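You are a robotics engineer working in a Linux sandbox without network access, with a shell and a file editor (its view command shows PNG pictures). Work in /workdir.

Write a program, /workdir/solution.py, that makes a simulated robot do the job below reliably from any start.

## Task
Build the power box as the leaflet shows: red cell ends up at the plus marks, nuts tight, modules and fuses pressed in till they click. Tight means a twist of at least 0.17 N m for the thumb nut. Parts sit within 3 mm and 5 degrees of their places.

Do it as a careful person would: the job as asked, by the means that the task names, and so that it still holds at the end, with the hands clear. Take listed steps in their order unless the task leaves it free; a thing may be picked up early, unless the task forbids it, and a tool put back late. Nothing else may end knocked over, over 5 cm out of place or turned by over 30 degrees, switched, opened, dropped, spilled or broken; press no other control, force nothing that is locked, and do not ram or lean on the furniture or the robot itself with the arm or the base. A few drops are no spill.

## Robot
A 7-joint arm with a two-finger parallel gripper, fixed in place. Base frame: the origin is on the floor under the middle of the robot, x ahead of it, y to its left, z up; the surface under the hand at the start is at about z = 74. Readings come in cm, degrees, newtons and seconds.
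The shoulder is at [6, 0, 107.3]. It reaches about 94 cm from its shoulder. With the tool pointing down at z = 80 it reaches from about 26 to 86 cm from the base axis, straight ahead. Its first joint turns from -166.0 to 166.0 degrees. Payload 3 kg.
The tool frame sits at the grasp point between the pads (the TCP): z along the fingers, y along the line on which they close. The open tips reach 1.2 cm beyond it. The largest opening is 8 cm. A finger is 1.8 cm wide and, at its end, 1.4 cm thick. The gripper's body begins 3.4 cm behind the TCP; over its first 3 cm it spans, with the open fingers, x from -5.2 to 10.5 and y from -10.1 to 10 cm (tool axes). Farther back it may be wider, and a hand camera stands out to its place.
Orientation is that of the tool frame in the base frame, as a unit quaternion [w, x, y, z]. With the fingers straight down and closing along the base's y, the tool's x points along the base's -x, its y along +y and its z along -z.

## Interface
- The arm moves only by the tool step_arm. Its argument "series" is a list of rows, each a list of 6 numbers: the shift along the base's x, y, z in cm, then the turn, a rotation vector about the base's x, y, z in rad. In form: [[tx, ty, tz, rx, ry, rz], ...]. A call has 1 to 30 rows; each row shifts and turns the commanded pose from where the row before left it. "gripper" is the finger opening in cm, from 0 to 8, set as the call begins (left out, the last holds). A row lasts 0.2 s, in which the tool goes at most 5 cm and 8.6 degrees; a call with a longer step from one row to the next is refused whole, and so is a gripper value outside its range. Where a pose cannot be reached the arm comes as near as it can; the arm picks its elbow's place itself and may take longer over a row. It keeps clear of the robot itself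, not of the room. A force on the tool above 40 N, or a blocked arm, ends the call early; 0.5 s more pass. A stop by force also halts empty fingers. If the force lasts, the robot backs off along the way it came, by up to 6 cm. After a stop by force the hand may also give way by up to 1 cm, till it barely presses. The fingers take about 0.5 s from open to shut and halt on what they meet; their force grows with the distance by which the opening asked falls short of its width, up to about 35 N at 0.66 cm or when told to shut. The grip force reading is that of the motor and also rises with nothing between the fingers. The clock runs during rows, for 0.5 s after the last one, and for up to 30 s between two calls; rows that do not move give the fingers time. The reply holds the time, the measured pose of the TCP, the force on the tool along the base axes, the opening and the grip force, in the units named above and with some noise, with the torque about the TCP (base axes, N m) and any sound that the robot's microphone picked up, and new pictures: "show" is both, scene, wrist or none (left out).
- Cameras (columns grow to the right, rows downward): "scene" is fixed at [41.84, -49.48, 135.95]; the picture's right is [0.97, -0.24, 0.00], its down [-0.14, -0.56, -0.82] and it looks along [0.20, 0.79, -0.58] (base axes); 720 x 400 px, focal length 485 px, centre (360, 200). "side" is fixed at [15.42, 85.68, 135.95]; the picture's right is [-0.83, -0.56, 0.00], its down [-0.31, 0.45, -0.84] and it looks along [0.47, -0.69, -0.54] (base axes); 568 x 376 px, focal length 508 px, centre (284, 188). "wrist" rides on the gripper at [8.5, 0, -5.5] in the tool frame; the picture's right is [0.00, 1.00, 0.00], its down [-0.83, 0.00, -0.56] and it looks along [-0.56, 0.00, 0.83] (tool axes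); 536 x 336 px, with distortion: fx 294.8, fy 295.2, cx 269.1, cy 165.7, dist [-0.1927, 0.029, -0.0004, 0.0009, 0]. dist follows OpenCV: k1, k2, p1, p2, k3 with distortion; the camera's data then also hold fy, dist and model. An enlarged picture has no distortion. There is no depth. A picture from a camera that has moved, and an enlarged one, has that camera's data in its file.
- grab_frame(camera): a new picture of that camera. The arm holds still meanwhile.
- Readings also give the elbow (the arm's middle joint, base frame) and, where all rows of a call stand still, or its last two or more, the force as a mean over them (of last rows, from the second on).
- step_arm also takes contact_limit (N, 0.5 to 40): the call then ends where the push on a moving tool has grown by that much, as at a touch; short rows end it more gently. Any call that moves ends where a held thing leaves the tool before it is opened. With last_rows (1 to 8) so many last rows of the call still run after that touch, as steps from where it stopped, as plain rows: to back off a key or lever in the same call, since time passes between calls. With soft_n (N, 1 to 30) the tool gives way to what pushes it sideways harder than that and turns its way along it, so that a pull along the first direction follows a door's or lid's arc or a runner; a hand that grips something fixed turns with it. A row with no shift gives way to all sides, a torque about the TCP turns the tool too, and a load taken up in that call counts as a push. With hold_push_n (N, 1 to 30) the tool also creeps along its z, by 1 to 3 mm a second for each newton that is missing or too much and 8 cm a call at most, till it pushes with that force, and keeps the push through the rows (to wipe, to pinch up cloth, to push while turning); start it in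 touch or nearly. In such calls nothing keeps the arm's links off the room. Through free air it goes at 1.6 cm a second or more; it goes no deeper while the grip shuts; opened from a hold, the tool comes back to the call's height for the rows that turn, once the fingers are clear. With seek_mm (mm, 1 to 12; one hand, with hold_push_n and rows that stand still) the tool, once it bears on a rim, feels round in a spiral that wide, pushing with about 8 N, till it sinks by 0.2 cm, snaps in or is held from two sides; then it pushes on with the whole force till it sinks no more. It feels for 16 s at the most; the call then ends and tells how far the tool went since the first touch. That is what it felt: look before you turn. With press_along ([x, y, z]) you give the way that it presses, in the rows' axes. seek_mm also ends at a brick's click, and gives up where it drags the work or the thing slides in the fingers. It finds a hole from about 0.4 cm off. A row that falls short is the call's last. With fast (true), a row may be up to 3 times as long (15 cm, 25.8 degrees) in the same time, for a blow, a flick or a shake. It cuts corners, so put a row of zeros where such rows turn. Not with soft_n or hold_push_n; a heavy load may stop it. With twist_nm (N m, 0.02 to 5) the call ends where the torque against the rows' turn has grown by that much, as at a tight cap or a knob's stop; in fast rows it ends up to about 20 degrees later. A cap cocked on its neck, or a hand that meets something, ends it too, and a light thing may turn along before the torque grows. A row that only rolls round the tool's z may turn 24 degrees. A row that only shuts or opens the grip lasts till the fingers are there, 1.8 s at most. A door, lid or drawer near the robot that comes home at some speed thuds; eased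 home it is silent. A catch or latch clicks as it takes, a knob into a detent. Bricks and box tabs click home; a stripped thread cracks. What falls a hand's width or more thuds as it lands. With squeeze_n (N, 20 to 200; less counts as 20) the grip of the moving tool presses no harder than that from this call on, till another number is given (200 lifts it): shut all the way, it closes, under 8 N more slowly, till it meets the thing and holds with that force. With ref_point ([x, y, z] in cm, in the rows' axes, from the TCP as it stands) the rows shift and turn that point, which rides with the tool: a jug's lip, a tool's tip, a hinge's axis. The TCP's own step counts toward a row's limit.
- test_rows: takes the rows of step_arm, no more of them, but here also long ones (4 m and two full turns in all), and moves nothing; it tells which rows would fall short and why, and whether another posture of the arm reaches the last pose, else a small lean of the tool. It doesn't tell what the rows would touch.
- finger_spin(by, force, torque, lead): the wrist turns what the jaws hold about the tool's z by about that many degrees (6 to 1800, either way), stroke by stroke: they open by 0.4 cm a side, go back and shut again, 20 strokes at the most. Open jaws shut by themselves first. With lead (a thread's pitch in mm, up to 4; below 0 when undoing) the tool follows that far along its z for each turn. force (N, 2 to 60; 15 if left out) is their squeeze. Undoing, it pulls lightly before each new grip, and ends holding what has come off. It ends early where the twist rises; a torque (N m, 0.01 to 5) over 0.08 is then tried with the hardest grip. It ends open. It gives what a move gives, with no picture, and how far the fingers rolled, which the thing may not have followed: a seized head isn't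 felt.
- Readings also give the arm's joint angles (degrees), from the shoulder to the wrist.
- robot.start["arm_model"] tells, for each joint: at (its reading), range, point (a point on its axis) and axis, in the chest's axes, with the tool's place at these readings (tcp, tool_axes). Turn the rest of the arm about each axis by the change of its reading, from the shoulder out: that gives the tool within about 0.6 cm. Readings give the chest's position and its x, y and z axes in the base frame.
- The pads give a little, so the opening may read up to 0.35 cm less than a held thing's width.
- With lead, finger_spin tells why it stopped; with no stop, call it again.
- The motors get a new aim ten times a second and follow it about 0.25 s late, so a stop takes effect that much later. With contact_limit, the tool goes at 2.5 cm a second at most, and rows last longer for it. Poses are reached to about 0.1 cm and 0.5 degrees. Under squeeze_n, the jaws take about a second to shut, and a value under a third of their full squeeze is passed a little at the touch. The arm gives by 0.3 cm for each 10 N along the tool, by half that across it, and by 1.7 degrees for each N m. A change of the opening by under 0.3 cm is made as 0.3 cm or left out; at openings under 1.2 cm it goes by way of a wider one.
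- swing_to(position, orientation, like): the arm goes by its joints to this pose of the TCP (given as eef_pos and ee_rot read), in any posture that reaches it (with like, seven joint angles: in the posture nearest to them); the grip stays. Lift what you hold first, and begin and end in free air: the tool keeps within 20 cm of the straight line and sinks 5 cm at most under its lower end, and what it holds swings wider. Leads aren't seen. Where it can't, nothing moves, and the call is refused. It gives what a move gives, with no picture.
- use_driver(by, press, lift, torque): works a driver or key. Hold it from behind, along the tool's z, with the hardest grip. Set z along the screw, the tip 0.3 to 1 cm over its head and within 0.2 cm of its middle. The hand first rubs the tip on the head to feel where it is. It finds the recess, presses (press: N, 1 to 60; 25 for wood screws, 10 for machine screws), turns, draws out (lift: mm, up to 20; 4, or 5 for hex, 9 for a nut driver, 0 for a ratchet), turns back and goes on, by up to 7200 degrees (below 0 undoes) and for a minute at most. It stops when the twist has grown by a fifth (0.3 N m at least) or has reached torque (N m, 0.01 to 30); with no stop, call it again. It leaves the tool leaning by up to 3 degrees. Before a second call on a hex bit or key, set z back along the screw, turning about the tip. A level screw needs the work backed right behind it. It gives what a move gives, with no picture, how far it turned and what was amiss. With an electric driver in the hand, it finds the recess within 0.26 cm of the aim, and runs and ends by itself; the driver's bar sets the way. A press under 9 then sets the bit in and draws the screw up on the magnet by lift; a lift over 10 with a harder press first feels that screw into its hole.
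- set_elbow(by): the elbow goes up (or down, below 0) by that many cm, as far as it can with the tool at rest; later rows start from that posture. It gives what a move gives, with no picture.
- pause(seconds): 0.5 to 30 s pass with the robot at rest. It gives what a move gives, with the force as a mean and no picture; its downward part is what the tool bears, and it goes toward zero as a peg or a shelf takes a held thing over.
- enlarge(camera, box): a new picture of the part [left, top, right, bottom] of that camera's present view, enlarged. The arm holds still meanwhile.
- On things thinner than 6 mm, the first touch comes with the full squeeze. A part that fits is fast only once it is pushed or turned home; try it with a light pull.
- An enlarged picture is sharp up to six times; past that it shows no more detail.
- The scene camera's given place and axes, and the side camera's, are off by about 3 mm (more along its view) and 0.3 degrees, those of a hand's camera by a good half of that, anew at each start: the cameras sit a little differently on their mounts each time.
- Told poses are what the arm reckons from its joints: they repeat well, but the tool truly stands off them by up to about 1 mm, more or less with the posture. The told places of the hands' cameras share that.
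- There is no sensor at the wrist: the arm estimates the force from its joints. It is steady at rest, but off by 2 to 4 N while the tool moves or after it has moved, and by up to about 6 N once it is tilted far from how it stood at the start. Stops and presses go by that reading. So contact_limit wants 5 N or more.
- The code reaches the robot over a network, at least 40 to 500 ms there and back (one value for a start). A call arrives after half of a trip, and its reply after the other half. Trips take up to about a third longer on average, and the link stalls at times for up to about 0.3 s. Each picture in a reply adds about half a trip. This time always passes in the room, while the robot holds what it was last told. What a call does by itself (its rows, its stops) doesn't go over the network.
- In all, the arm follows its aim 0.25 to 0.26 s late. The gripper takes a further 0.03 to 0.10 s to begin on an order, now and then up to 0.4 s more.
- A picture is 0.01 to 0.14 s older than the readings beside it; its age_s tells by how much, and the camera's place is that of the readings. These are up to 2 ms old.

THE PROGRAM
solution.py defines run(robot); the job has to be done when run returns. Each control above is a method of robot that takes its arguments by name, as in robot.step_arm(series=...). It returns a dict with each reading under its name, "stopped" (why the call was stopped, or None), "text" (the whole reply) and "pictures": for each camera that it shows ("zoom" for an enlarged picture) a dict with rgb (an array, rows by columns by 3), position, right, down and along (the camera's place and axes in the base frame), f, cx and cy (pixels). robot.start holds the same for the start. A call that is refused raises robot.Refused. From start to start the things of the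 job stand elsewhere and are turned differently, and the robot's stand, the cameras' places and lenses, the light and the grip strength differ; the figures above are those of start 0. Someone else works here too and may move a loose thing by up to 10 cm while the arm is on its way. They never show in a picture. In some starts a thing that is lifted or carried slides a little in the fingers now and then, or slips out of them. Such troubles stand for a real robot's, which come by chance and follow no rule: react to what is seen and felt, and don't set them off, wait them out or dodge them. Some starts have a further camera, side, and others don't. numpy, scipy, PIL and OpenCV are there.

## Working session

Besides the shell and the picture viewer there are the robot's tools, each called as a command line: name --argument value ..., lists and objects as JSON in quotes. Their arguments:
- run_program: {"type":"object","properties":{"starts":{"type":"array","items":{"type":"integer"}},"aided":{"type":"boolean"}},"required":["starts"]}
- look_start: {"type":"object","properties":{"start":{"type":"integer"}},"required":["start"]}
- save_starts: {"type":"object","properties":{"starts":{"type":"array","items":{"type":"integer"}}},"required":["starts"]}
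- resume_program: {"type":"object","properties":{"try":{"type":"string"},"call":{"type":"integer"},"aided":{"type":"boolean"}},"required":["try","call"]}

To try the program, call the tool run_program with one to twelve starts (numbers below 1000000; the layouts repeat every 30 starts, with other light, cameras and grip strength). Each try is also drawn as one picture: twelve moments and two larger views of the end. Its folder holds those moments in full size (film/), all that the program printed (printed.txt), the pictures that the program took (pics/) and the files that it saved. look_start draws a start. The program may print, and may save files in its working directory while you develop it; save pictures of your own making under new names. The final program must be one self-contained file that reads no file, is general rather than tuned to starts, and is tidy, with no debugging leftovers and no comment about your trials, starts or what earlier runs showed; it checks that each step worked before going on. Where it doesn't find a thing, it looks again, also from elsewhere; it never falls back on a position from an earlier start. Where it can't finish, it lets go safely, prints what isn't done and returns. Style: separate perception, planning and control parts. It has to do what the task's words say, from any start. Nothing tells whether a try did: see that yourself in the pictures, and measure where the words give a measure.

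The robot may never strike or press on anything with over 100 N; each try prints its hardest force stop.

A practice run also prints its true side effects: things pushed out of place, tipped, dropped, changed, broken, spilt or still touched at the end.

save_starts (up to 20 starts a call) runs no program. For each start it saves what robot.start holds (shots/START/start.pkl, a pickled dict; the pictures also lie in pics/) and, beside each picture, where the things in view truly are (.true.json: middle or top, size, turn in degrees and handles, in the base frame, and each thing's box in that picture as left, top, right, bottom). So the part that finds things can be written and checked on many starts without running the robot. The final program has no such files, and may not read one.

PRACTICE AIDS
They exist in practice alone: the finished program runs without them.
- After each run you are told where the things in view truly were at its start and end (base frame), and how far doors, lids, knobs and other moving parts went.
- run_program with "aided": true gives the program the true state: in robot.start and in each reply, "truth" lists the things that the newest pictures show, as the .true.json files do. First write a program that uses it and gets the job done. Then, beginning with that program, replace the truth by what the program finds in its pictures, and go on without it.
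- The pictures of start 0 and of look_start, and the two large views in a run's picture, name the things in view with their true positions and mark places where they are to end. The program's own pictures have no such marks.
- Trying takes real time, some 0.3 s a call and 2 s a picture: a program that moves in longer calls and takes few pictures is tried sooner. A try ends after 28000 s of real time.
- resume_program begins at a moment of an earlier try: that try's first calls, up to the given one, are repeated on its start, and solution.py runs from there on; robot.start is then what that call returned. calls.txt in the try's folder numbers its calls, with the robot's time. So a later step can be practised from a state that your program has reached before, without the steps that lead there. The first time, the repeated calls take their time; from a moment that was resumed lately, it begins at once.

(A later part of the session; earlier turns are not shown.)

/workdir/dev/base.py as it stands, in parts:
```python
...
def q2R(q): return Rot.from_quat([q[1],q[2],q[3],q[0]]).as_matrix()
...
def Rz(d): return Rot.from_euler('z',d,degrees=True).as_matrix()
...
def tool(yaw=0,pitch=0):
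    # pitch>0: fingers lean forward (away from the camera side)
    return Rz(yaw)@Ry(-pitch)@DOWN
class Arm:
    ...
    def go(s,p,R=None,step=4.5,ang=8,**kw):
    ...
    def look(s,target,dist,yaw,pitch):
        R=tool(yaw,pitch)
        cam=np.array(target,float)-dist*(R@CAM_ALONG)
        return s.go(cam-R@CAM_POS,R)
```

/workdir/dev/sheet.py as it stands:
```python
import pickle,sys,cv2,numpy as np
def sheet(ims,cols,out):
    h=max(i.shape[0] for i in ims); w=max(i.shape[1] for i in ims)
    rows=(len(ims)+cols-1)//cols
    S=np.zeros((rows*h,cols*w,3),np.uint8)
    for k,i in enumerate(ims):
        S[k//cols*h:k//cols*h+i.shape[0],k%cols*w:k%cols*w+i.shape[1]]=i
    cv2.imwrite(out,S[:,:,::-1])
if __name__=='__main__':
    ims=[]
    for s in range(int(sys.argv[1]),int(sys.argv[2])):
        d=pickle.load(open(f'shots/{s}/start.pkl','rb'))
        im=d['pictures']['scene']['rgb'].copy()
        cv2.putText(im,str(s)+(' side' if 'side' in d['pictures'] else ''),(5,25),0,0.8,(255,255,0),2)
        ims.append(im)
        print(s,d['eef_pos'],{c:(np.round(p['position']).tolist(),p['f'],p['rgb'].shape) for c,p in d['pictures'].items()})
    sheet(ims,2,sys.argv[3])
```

run_program --starts '[0]'

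```text
start 0: the program ran to its end; ended at 5 s after 4 calls; force stops 0; side effects: none; picture: runs/004_start0/film.png
truly, at the start (base frame, cm): power box case middle [65.7, 19.0, 79.8], turned -82.0 degrees; battery cell middle [62.2, 41.0, 77.5], turned 30.0 degrees; battery cell middle [70.8, 37.7, 75.6], turned -121.0 degrees; battery cell middle [66.1, 51.3, 75.6], turned -97.0 degrees; battery cell middle [73.3, 44.7, 77.5], turned 29.0 degrees; copper link middle [69.1, 56.4, 74.6], turned 90.0 degrees; copper link middle [50.7, 42.0, 74.6], turned 27.0 degrees; clamp plate middle [50.3, 11.5, 74.5], turned 15.0 degrees; thumb nut middle [50.6, 33.8, 74.8], turned 94.0 degrees; thumb nut middle [51.4, 22.8, 74.8], turned -38.0 degrees; yellow fuse middle [56.0, -5.2, 76.1], turned -103.0 degrees; green fuse middle [72.7, -8.0, 74.4], turned 147.0 degrees; orange fuse middle [65.3, -2.1, 74.4], turned -91.0 degrees; usb module middle [80.7, -4.1, 76.0], turned 99.0 degrees; lamp module middle [81.9, 8.4, 76.0], turned -37.0 degrees; fuse holder middle [56.0, -5.2, 75.1], turned -103.0 degrees
truly, at the end (base frame, cm): power box case middle [65.7, 19.0, 79.8], turned -82.0 degrees; battery cell middle [62.2, 41.0, 77.5], turned 30.0 degrees; battery cell middle [70.8, 37.7, 75.6], turned -121.0 degrees; battery cell middle [66.1, 51.3, 75.6], turned -97.0 degrees; battery cell middle [73.3, 44.7, 77.5], turned 29.0 degrees; copper link middle [69.1, 56.4, 74.6], turned 90.0 degrees; copper link middle [50.7, 42.0, 74.6], turned 27.0 degrees; clamp plate middle [50.3, 11.5, 74.5], turned 15.0 degrees; thumb nut middle [50.6, 33.8, 74.8], turned 94.0 degrees; thumb nut middle [51.4, 22.8, 74.8], turned -38.0 degrees; yellow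 fuse middle [56.0, -5.2, 76.1], turned -103.0 degrees; green fuse middle [72.7, -8.0, 74.4], turned 147.0 degrees; orange fuse middle [65.3, -2.1, 74.4], turned -91.0 degrees; usb module middle [80.7, -4.1, 76.0], turned 99.0 degrees; lamp module middle [81.9, 8.4, 76.0], turned -37.0 degrees; fuse holder middle [56.0, -5.2, 75.1], turned -103.0 degrees
time: 1.7
eef_pos: [57.99, 22.05, 107.99]
ee_rot: [0.216, -0.069, 0.974, 0.014]
ft_force: [2.0, 0.0, -0.4]
torque: [0.09, -0.22, 0.17]
finger_gap: 8.0
gripper_force: 0.1
joint angles: [16.1, -7.0, 7.5, 133.6, -11.7, 29.8, 24.6]
elbow: [9.81, 2.19, 139.7]
joints allow a turn about the tool's z of: [100.0, -240.0]
chest position: [0.01, 0.0, 107.3]
chest axes: [[1.0, 0.0, 0.0], [0.0, 1.0, 0.0], [0.0, 0.0, 1.0]]
time: 3.3
eef_pos: [62.02, 21.99, 110.05]
ee_rot: [-0.001, -0.068, 0.998, 0.001]
ft_force: [-0.2, -0.1, -0.5]
torque: [0.06, -0.04, 0.14]
finger_gap: 8.0
gripper_force: 0.0
joint angles: [15.9, 8.3, 5.9, 103.6, -0.8, 68.2, 14.2]
elbow: [17.91, 4.32, 137.4]
joints allow a turn about the tool's z of: [100.0, -220.0]
chest position: [-0.0, 0.0, 107.3]
chest axes: [[1.0, 0.0, 0.0], [0.0, 1.0, 0.0], [0.0, 0.0, 1.0]]
time: 5.3
eef_pos: [51.98, 18.97, 106.02]
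ee_rot: [-0.29, -0.066, 0.954, -0.022]
ft_force: [0.9, -2.7, 0.8]
torque: [0.12, 0.16, -0.31]
finger_gap: 8.0
gripper_force: 0.0
joint angles: [14.2, 13.2, 5.9, 101.0, 5.4, 99.0, 11.7]
elbow: [20.5, 4.6, 136.18]
joints allow a turn about the tool's z of: [110.0, -220.0]
chest position: [-0.0, 0.0, 107.3]
chest axes: [[1.0, 0.0, 0.0], [0.0, 1.0, 0.0], [0.0, 0.0, 1.0]]
```

```bash
cd /workdir; ls runs/004_start0/pics; cat > dev/sh.py <<'E'
import sys,cv2,numpy as np
# usage: sh.py out cols scale files...
out,cols,sc=sys.argv[1],int(sys.argv[2]),float(sys.argv[3])
ims=[]
for f in sys.argv[4:]:
    i=cv2.imread(f); i=cv2.resize(i,None,fx=sc,fy=sc,interpolation=cv2.INTER_CUBIC if sc>1 else cv2.INTER_AREA)
    cv2.putText(i,f.split('/')[-1][:-4],(3,14),0,0.5,(0,255,255),1); ims.append(i)
h=max(i.shape[0] for i in ims); w=max(i.shape[1] for i in ims)
rows=(len(ims)+cols-1)//cols
S=np.zeros((rows*h,cols*w,3),np.uint8)
for k,i in enumerate(ims): S[k//cols*h:k//cols*h+i.shape[0],k%cols*w:k%cols*w+i.shape[1]]=i
cv2.imwrite(out,S)
E
python3 dev/sh.py view/a.png 2 1.3 runs/004_start0/pics/00[1-9]*.png
```

```text
000_scene.json
000_scene.png
000_side.json
000_side.png
000_wrist.json
000_wrist.png
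001_wrist.json
001_wrist.png
002_zoom.json
002_zoom.png
003_wrist.json
003_wrist.png
004_wrist.json
004_wrist.png
```

View /workdir/view/a.png

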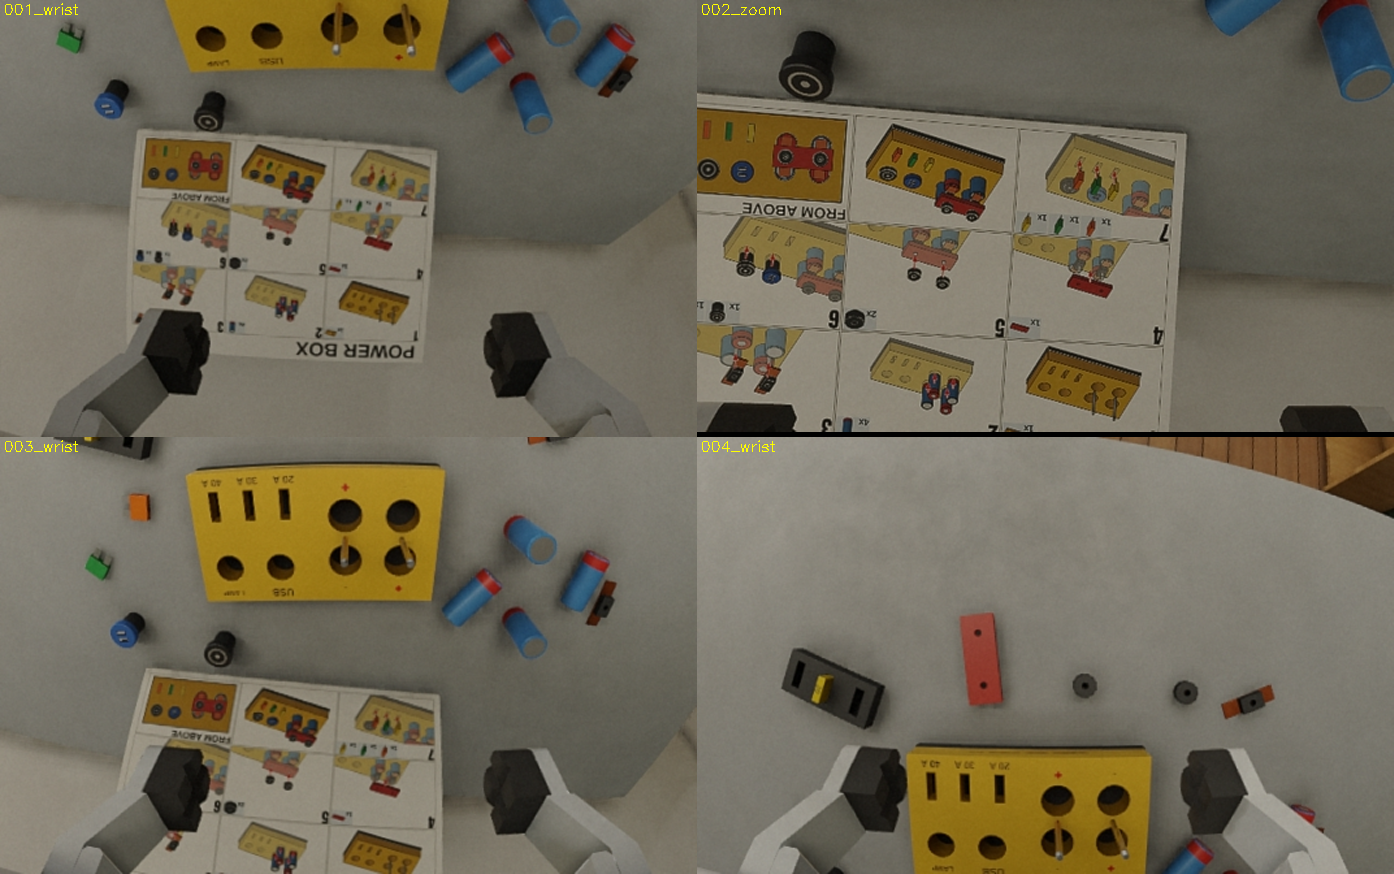

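```bash
cd /workdir; cat dev/base.py > solution.py; cat >> solution.py <<'E'
def project(pic,P):
    d=np.asarray(P,float)-pic['position']
    x=d@pic['right']/(d@pic['along']); y=d@pic['down']/(d@pic['along'])
    if 'dist' in pic:
        k1,k2,p1,p2,k3=pic['dist']; r2=x*x+y*y; g=1+k1*r2+k2*r2*r2
        x,y=x*g+2*p1*x*y+p2*(r2+2*x*x), y*g+p1*(r2+2*y*y)+2*p2*x*y
    return np.array([pic['f']*x+pic['cx'],pic.get('fy',pic['f'])*y+pic['cy']])
def run(robot):
    a=Arm(robot)
    r=a.go([58,22,108],tool(8,25),show='wrist')
    for j in range(3):
        for i in range(3):
            x=[105,178,254][i]; y=[105,158,205][j]
            robot.enlarge(camera='wrist',box=[x-10,y-3,x+86,y+57])
    r=a.go([62,19,108],tool(8,-20),show='wrist')
    pic=r['pictures']['wrist']
    r=a.go([68,19,102],tool(8,-34),show='wrist')
    robot.enlarge(camera='wrist',box=[100,40,436,250])
    for t in robot.start['truth']:
        if t['name'] in('power box case',): continue
        c=np.array(t['centre'])
        yaw=np.degrees(np.arctan2(c[1],c[0]))
        r=a.look(c,30,yaw,0 if c[0]>60 else 10)
        robot.enlarge(camera='wrist',box=[269-64,166-40,269+64,166+40])
E
```

```text
(no output)
```

run_program --starts '[0]' --aided true

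```text
start 0: the program ran to its end; ended at 32 s after 43 calls; force stops 0; side effects: none; picture: runs/005_start0/film.png
truly, at the start (base frame, cm): power box case middle [65.7, 19.0, 79.8], turned -82.0 degrees; battery cell middle [62.2, 41.0, 77.5], turned 30.0 degrees; battery cell middle [70.8, 37.7, 75.6], turned -121.0 degrees; battery cell middle [66.1, 51.3, 75.6], turned -97.0 degrees; battery cell middle [73.3, 44.7, 77.5], turned 29.0 degrees; copper link middle [69.1, 56.4, 74.6], turned 90.0 degrees; copper link middle [50.7, 42.0, 74.6], turned 27.0 degrees; clamp plate middle [50.3, 11.5, 74.5], turned 15.0 degrees; thumb nut middle [50.6, 33.8, 74.8], turned 94.0 degrees; thumb nut middle [51.4, 22.8, 74.8], turned -38.0 degrees; yellow fuse middle [56.0, -5.2, 76.1], turned -103.0 degrees; green fuse middle [72.7, -8.0, 74.4], turned 147.0 degrees; orange fuse middle [65.3, -2.1, 74.4], turned -91.0 degrees; usb module middle [80.7, -4.1, 76.0], turned 99.0 degrees; lamp module middle [81.9, 8.4, 76.0], turned -37.0 degrees; fuse holder middle [56.0, -5.2, 75.1], turned -103.0 degrees
truly, at the end (base frame, cm): power box case middle [65.7, 19.0, 79.8], turned -82.0 degrees; battery cell middle [62.2, 41.0, 77.5], turned 30.0 degrees; battery cell middle [70.8, 37.7, 75.6], turned -121.0 degrees; battery cell middle [66.1, 51.3, 75.6], turned -97.0 degrees; battery cell middle [73.3, 44.7, 77.5], turned 29.0 degrees; copper link middle [69.1, 56.4, 74.6], turned 90.0 degrees; copper link middle [50.7, 42.0, 74.6], turned 27.0 degrees; clamp plate middle [50.3, 11.5, 74.5], turned 15.0 degrees; thumb nut middle [50.6, 33.8, 74.8], turned 94.0 degrees; thumb nut middle [51.4, 22.8, 74.8], turned -38.0 degrees; yellow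 fuse middle [56.0, -5.2, 76.1], turned -103.0 degrees; green fuse middle [72.7, -8.0, 74.4], turned 147.0 degrees; orange fuse middle [65.3, -2.1, 74.4], turned -91.0 degrees; usb module middle [80.7, -4.1, 76.0], turned 99.0 degrees; lamp module middle [81.9, 8.4, 76.0], turned -37.0 degrees; fuse holder middle [56.0, -5.2, 75.1], turned -103.0 degrees
```

```bash
cd /workdir; ls runs/005_start0/pics/*.png | tr '\n' ' '; python3 dev/sh.py view/a.png 3 1 runs/005_start0/pics/00[2-9]_zoom.png runs/005_start0/pics/010_zoom.png; python3 -c "
import cv2;i=cv2.imread('view/a.png');cv2.imwrite('view/a.png',i[::-1,::-1])"; python3 dev/sh.py view/b.png 3 1 $(ls runs/005_start0/pics/*.png | tail -n 18)
```

```text
runs/005_start0/pics/000_scene.png runs/005_start0/pics/000_side.png runs/005_start0/pics/000_wrist.png runs/005_start0/pics/001_wrist.png runs/005_start0/pics/002_zoom.png runs/005_start0/pics/003_zoom.png runs/005_start0/pics/004_zoom.png runs/005_start0/pics/005_zoom.png runs/005_start0/pics/006_zoom.png runs/005_start0/pics/007_zoom.png runs/005_start0/pics/008_zoom.png runs/005_start0/pics/009_zoom.png runs/005_start0/pics/010_zoom.png runs/005_start0/pics/011_wrist.png runs/005_start0/pics/012_wrist.png runs/005_start0/pics/014_zoom.png runs/005_start0/pics/016_zoom.png runs/005_start0/pics/018_zoom.png runs/005_start0/pics/020_zoom.png runs/005_start0/pics/023_zoom.png runs/005_start0/pics/025_zoom.png runs/005_start0/pics/027_zoom.png runs/005_start0/pics/030_zoom.png runs/005_start0/pics/032_zoom.png runs/005_start0/pics/034_zoom.png runs/005_start0/pics/037_zoom.png runs/005_start0/pics/039_zoom.png runs/005_start0/pics/041_zoom.png runs/005_start0/pics/043_zoom.png runs/005_start0/pics/046_zoom.png runs/005_start0/pics/048_zoom.png 
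```

View /workdir/view/a.png

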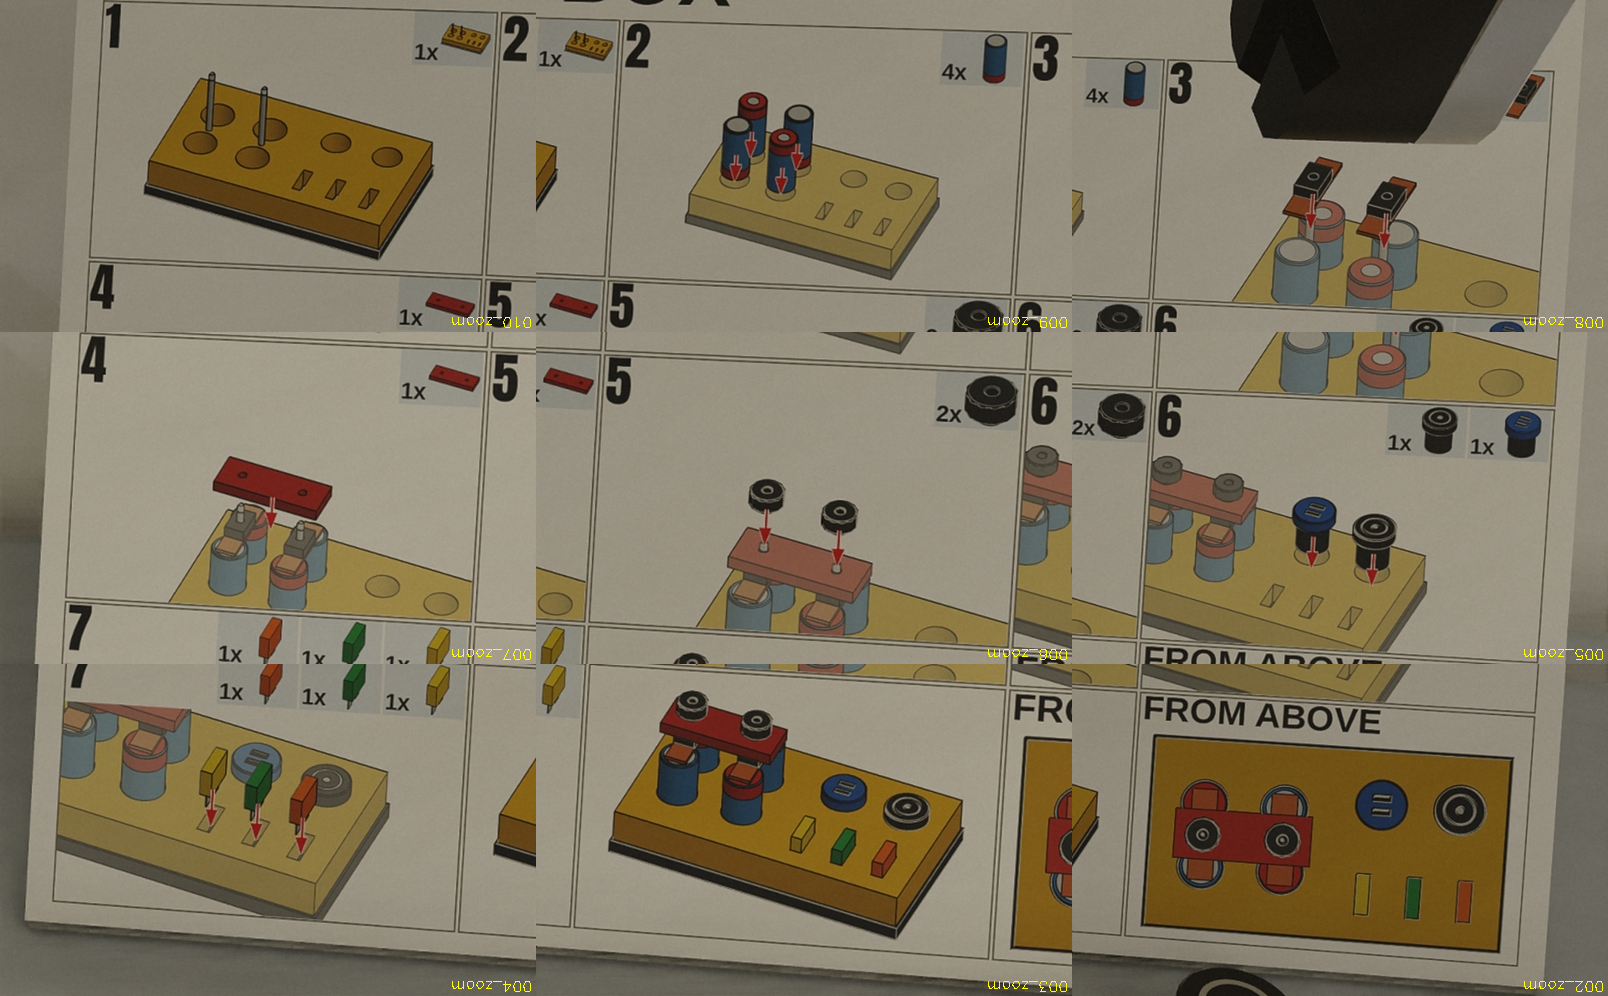

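View /workdir/view/b.png

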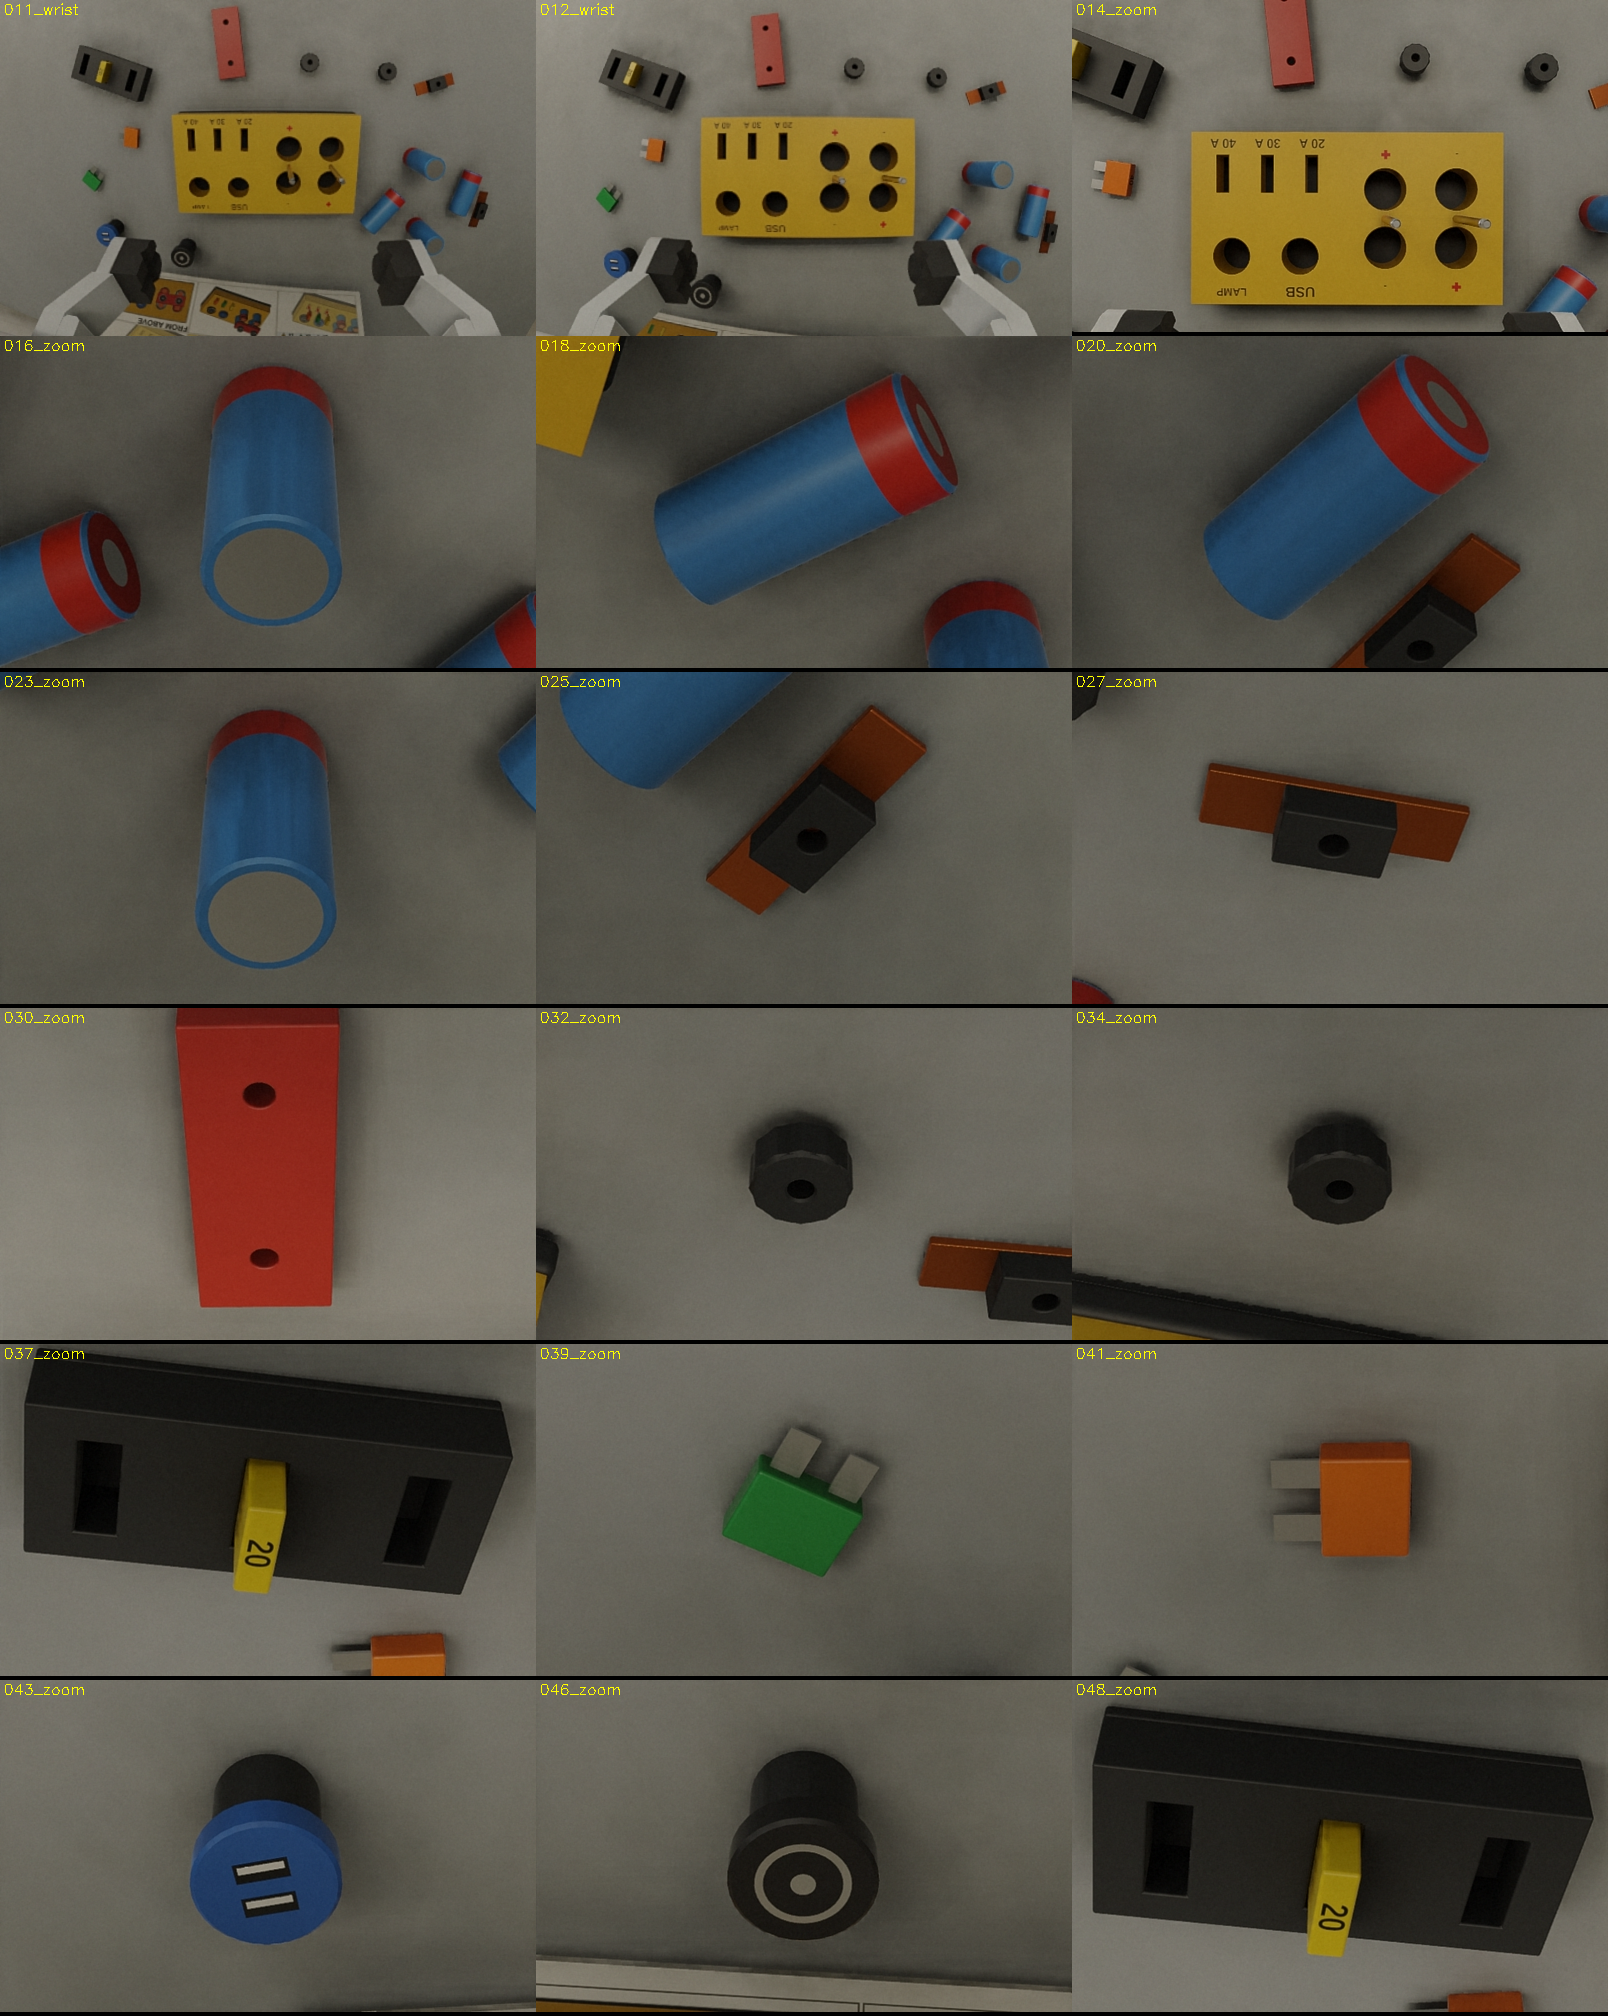

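```bash
cd /workdir; cat > dev/truth.py <<'E'
import json,glob,os
def truth(s):
    T={}
    for f in glob.glob(f'/workdir/shots/{s}/pics/*.true.json'):
        for t in json.load(open(f))['things']: T[(t['name'],tuple(t['centre']))]=t
    return list(T.values())
if __name__=='__main__':
  for s in range(20):
    T=truth(s)
    if not T: continue
    sh={'power box case':'CASE','battery cell':'c','copper link':'l','clamp plate':'P','thumb nut':'n','fuse holder':'H'}
    print(s,'tz',T[0]['foot_top_z'][0],' '.join(f"{sh.get(t['name'],t['name'][:2])}({t['centre'][0]:.0f},{t['centre'][1]:.0f},{t['yaw']:.0f}"+(f",t{t['tilt']}" if t['tilt'] else '')+")" for t in T))
    print('    ',sorted(set((t['name'][:8],tuple(t['size'])) for t in T)) if s in (0,2,19) else '')
E
python3 dev/truth.py
```

```text
0 tz 74.0 CASE(66,19,-82) c(62,41,30,t180) c(71,38,-121,t90) c(66,51,-97,t90) c(73,45,29,t180) l(69,56,90) l(51,42,27) P(50,12,15) n(51,34,94) n(51,23,-38) ye(56,-5,-103) gr(73,-8,147,t90) or(65,-2,-91,t90) us(81,-4,99) la(82,8,-37) H(56,-5,-103)
     [('battery ', (3.2, 3.2, 7.0)), ('clamp pl', (9.6, 3.6, 1.0)), ('copper l', (1.8, 6.6, 1.3)), ('fuse hol', (11.6, 5.0, 2.2)), ('green fu', (0.9, 2.9, 3.4)), ('lamp mod', (3.6, 3.6, 4.0)), ('orange f', (0.9, 2.9, 3.4)), ('power bo', (25.0, 14.0, 11.6)), ('thumb nu', (2.4, 2.4, 1.7)), ('usb modu', (3.6, 3.6, 4.0)), ('yellow f', (0.9, 2.9, 3.4))]
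2 tz 74.0 CASE(66,6,-91) c(67,23,10,t180) c(80,22,12,t90) c(75,22,-85) c(60,33,-20,t180) l(47,20,-78) l(74,39,164) P(48,3,-84) n(46,14,-81) n(54,10,79) ye(55,-16,19,t90) gr(56,-33,144,t90) or(70,-15,-6,t90) us(72,-24,159) la(80,-12,166)
     [('battery ', (3.2, 3.2, 7.0)), ('clamp pl', (9.6, 3.6, 1.0)), ('copper l', (1.8, 6.6, 1.3)), ('green fu', (0.9, 2.9, 3.4)), ('lamp mod', (3.6, 3.6, 4.0)), ('orange f', (0.9, 2.9, 3.4)), ('power bo', (25.0, 14.0, 11.6)), ('thumb nu', (2.4, 2.4, 1.7)), ('usb modu', (3.6, 3.6, 4.0)), ('yellow f', (0.9, 2.9, 3.4))]
4 tz 74.0 CASE(67,15,-88) c(72,32,7,t180) c(82,32,149,t90) c(58,35,20,t90) c(59,44,-3,t180) l(50,27,97) l(79,20,73) P(52,0,8) n(53,8,13) n(51,19,-66) ye(74,-11,162,t90) gr(58,-18,-85,t90) or(71,-3,158,t90) us(83,-11,-123) la(77,-5,175)
     
5 tz 74.0 CASE(67,19,-92) c(69,40,-15,t180) c(82,24,-166,t90) c(50,40,157,t90) c(82,46,-3,t180) l(52,18,-82) l(58,43,-4) P(51,6,11) n(56,32,-93) n(50,30,-95) ye(60,-6,-71) gr(80,-8,131,t90) or(64,3,171,t90) us(72,-16,-59) la(74,2,-154) H(60,-6,-71)
     
6 tz 74.0 CASE(77,9,-96) c(70,32,-5,t180) c(80,30,-97) c(66,38,-96,t90) c(72,26,-10,t180) l(57,0,-55) l(61,31,-15) P(61,11,76) n(57,23,86) n(52,11,53) ye(52,-11,-114,t90) gr(58,-20,92,t90) or(59,-9,168,t90) us(75,-10,115) la(84,-10,134)
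     
7 tz 74.0 CASE(69,18,-74) c(65,43,19,t180) c(78,39,-96,t90) c(65,52,-80,t90) c(71,39,29,t180) l(75,47,-143) l(46,34,175) P(48,13,108) n(53,37,-1) n(51,32,90) ye(70,-6,-100) gr(56,-10,-34,t90) or(57,-2,-155,t90) us(79,-11,-1) la(77,-3,-83)
     
8 tz 74.0 CASE(76,8,-90) c(65,17,-23,t180) c(79,27,-113,t90) c(60,37,162,t90) c(70,38,-14,t180) l(62,-1,151) l(53,21,73) P(58,11,-101) n(44,25,-129) n(49,3,42) ye(45,-7,123,t90) gr(80,-11,-178,t90) or(54,-7,-10,t90) us(85,-17,93) la(72,-12,-169) H(63,-14,-90)
     
10 tz 74.0 CASE(75,11,-92) c(62,27,6,t180) c(83,33,-13,t90) c(67,42,-46,t90) c(68,33,22,t180) l(47,26,-89) l(59,31,-89) P(60,12,-80) n(50,21,-72) n(51,2,-26) ye(56,-12,-56) gr(80,-14,-130,t90) or(76,-7,-64,t90) us(83,-22,-81) la(81,-6,15) H(56,-12,-56)
     
11 tz 74.0 CASE(68,-13,-92) c(67,4,-8,t180) c(79,-3,-92) c(61,8,5,t90) c(75,11,30,t180) l(84,4,107) l(81,17,-16) P(48,-14,-5) n(57,-8,167) n(53,3,-84) ye(55,-38,91,t90) gr(70,-45,-68,t90) or(50,-32,143,t90) us(77,-40,3) la(71,-31,-153)
     
12 tz 74.0 CASE(70,6,-171) c(70,26,-29,t180) c(78,31,-173,t90) c(59,45,-40,t90) c(73,39,-22,t180) l(60,33,58) l(43,18,-93) P(49,-9,-25) n(65,19,176) n(47,-0,-39) ye(73,-19,123,t90) gr(54,-24,139,t90) or(58,-9,69,t90) us(82,-14,-80) la(71,-9,169)
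     
13 tz 74.0 CASE(69,18,1) c(58,40,-30,t180) c(68,35,81,t90) c(66,46,161,t90) c(80,42,-23,t180) l(40,36,-172) l(64,55,-151) P(73,-20,-90) n(64,29,-35) n(50,12,-180) ye(75,-7,-67,t90) gr(70,-4,-84,t90) or(71,3,-160,t90) us(89,-10,22) la(78,1,114) H(63,-4,-90)
     
16 tz 74.0 CASE(66,8,-90) c(62,28,5,t180) c(79,21,94,t90) c(62,34,-76) c(72,38,-35,t180) l(51,37,151) l(80,2,138) P(45,26,82) n(48,12,-115) n(49,6,-124) ye(56,-10,99,t90) gr(56,-20,-141,t90) or(50,-6,-74) us(80,-13,-96) la(65,-14,-3)
     
18 tz 74.0 CASE(77,11,88) c(62,25,6,t180) c(83,30,173,t90) c(70,30,-104) c(69,40,8,t180) l(46,25,110) l(63,8,126) P(46,13,20) n(57,13,-33) n(64,17,77) ye(80,-23,19,t90) gr(65,-21,81,t90) or(64,-6,-116) us(76,-16,-70) la(75,-9,-65) H(62,-10,-116)
     
19 tz 74.0 CASE(67,25,-90) c(71,44,22,t180) c(79,44,24,t90) c(52,51,135,t90) c(66,46,-4,t180) l(46,32,-7) l(81,21,-6) P(53,22,-84) n(51,38,-63) n(53,32,77) ye(70,3,-118,t90) gr(67,-4,-80) or(66,9,-38,t90) us(78,2,16) la(81,10,-43) H(66,0,-80)
     [('battery ', (3.2, 3.2, 7.0)), ('clamp pl', (9.6, 3.6, 1.0)), ('copper l', (1.8, 6.6, 1.3)), ('fuse hol', (11.6, 5.0, 2.2)), ('green fu', (0.9, 2.9, 3.4)), ('lamp mod', (3.6, 3.6, 4.0)), ('orange f', (0.9, 2.9, 3.4)), ('power bo', (25.0, 14.0, 11.6)), ('thumb nu', (2.4, 2.4, 1.7)), ('usb modu', (3.6, 3.6, 4.0)), ('yellow f', (0.9, 2.9, 3.4))]
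```

View /workdir/view/b.png

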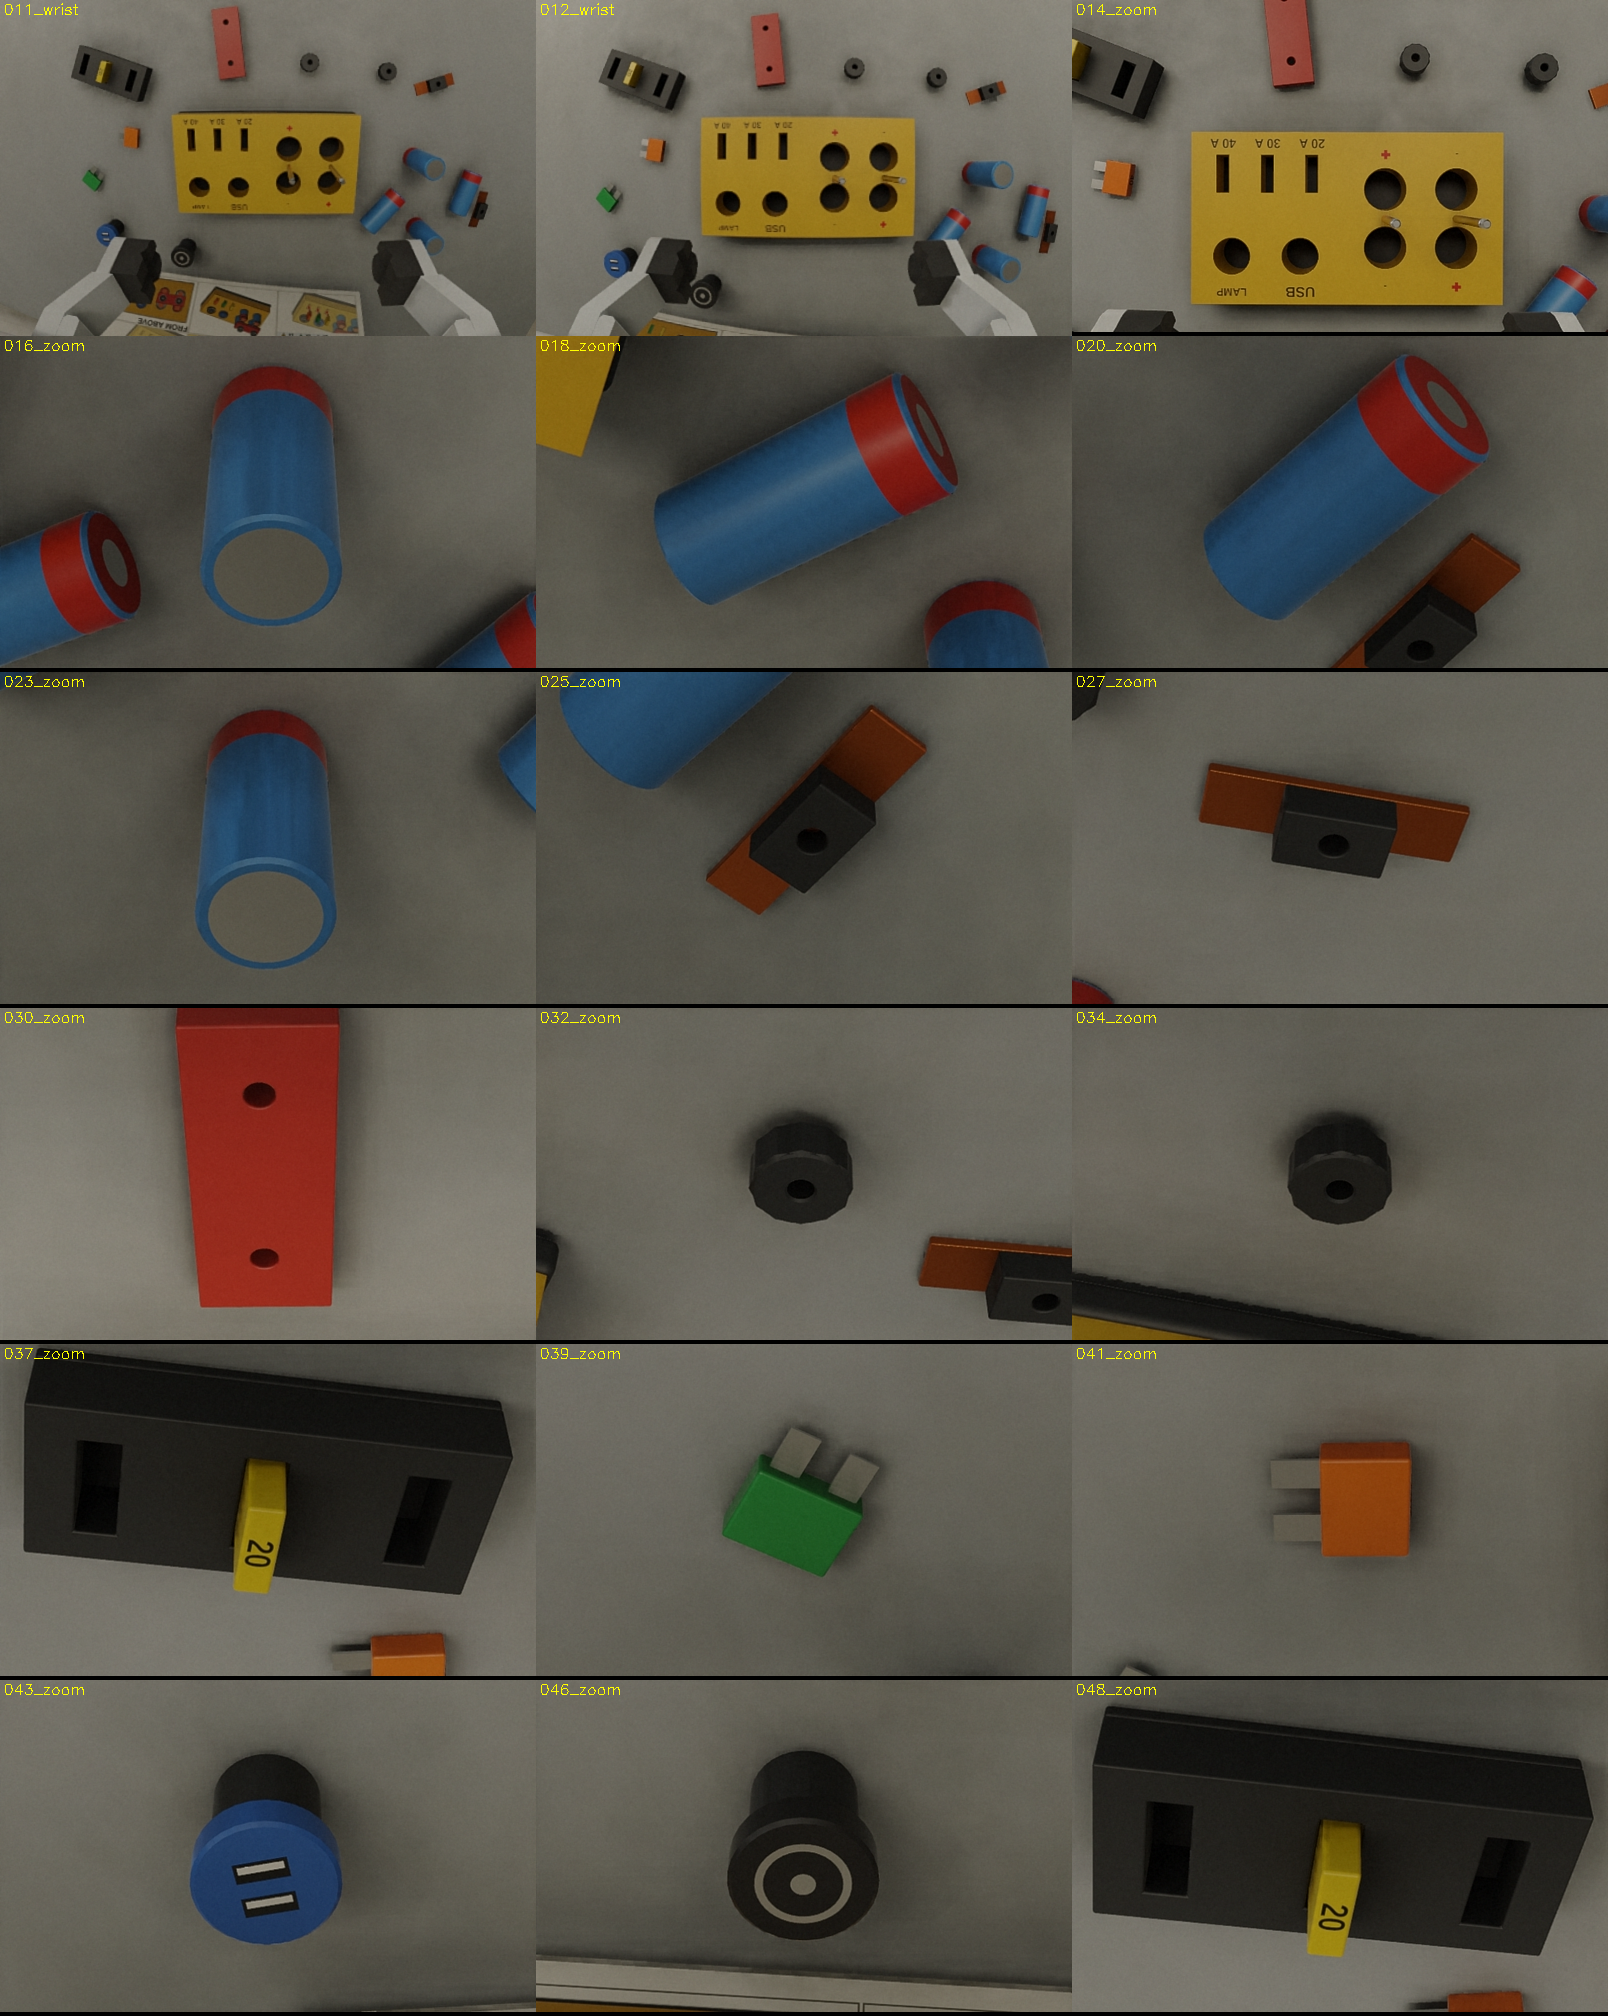

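```bash
cd /workdir; python3 dev/sheet.py 10 20 view/c.png >/dev/null; python3 -c "
import cv2;i=cv2.imread('view/c.png');cv2.imwrite('view/c.png',cv2.resize(i,None,fx=.85,fy=.85,interpolation=cv2.INTER_AREA))"
cat dev/base.py > solution.py; cat >> solution.py <<'E'
def project(pic,P):
    d=np.asarray(P,float)-pic['position']
    x=d@pic['right']/(d@pic['along']); y=d@pic['down']/(d@pic['along'])
    return np.array([pic['f']*x+pic['cx'],pic.get('fy',pic['f'])*y+pic['cy']])
def run(robot):
    a=Arm(robot)
    sc=robot.start['pictures']['scene']
    out=[]
    P=np.array([50,-8,106.])
    d=P-sc['position']; d/=np.linalg.norm(d)
    # tool axes so that the scene camera looks along tool y, tool x, and -tool z
    z=np.array([0,0,-1.]); z=z-d*(z@d); z/=np.linalg.norm(z)
    Ry_=np.c_[np.cross(d,z),d,z]
    poses=[Ry_, Ry_@Rz(90), Ry_@Rz(45),Ry_@Rz(-90)]
    for R in poses:
        for g in (8,3):
            r=a.go(P,R,gripper=g)
            r=robot.step_arm(series=[[0]*6]*3)
            p=np.array(r['eef_pos']); Rm=q2R(r['ee_rot'])
            for (off,w) in ((-8,130),(-2,55)):
                if g==3 and w>100: continue
                c=project(sc,p+Rm[:,2]*off)
                z_=robot.enlarge(camera='scene',box=[int(c[0]-w*1.5),int(max(0,c[1]-w*.83)),int(c[0]+w*1.5),int(c[1]+w*.83)])
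                out.append((p,Rm,g,z_['pictures']['zoom'],r['joint angles']))
    pickle.dump(out,open('hand.pkl','wb'))
E
```

```text
(no output)
```

run_program --starts '[0]' --aided true

```text
start 0: the program ran to its end; ended at 27 s after 28 calls; force stops 0; side effects: none; picture: runs/006_start0/film.png
truly, at the start (base frame, cm): power box case middle [65.7, 19.0, 79.8], turned -82.0 degrees; battery cell middle [62.2, 41.0, 77.5], turned 30.0 degrees; battery cell middle [70.8, 37.7, 75.6], turned -121.0 degrees; battery cell middle [66.1, 51.3, 75.6], turned -97.0 degrees; battery cell middle [73.3, 44.7, 77.5], turned 29.0 degrees; copper link middle [69.1, 56.4, 74.6], turned 90.0 degrees; copper link middle [50.7, 42.0, 74.6], turned 27.0 degrees; clamp plate middle [50.3, 11.5, 74.5], turned 15.0 degrees; thumb nut middle [50.6, 33.8, 74.8], turned 94.0 degrees; thumb nut middle [51.4, 22.8, 74.8], turned -38.0 degrees; yellow fuse middle [56.0, -5.2, 76.1], turned -103.0 degrees; green fuse middle [72.7, -8.0, 74.4], turned 147.0 degrees; orange fuse middle [65.3, -2.1, 74.4], turned -91.0 degrees; usb module middle [80.7, -4.1, 76.0], turned 99.0 degrees; lamp module middle [81.9, 8.4, 76.0], turned -37.0 degrees; fuse holder middle [56.0, -5.2, 75.1], turned -103.0 degrees
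truly, at the end (base frame, cm): power box case middle [65.7, 19.0, 79.8], turned -82.0 degrees; battery cell middle [62.2, 41.0, 77.5], turned 30.0 degrees; battery cell middle [70.8, 37.7, 75.6], turned -121.0 degrees; battery cell middle [66.1, 51.3, 75.6], turned -97.0 degrees; battery cell middle [73.3, 44.7, 77.5], turned 29.0 degrees; copper link middle [69.1, 56.4, 74.6], turned 90.0 degrees; copper link middle [50.7, 42.0, 74.6], turned 27.0 degrees; clamp plate middle [50.3, 11.5, 74.5], turned 15.0 degrees; thumb nut middle [50.6, 33.8, 74.8], turned 94.0 degrees; thumb nut middle [51.4, 22.8, 74.8], turned -38.0 degrees; yellow fuse middle [56.0, -5.2, 76.1], turned -103.0 degrees; green fuse middle [72.7, -8.0, 74.4], turned 147.0 degrees; orange fuse middle [65.3, -2.1, 74.4], turned -91.0 degrees; usb module middle [80.7, -4.1, 76.0], turned 99.0 degrees; lamp module middle [81.9, 8.4, 76.0], turned -37.0 degrees; fuse holder middle [56.0, -5.2, 75.1], turned -103.0 degrees
```

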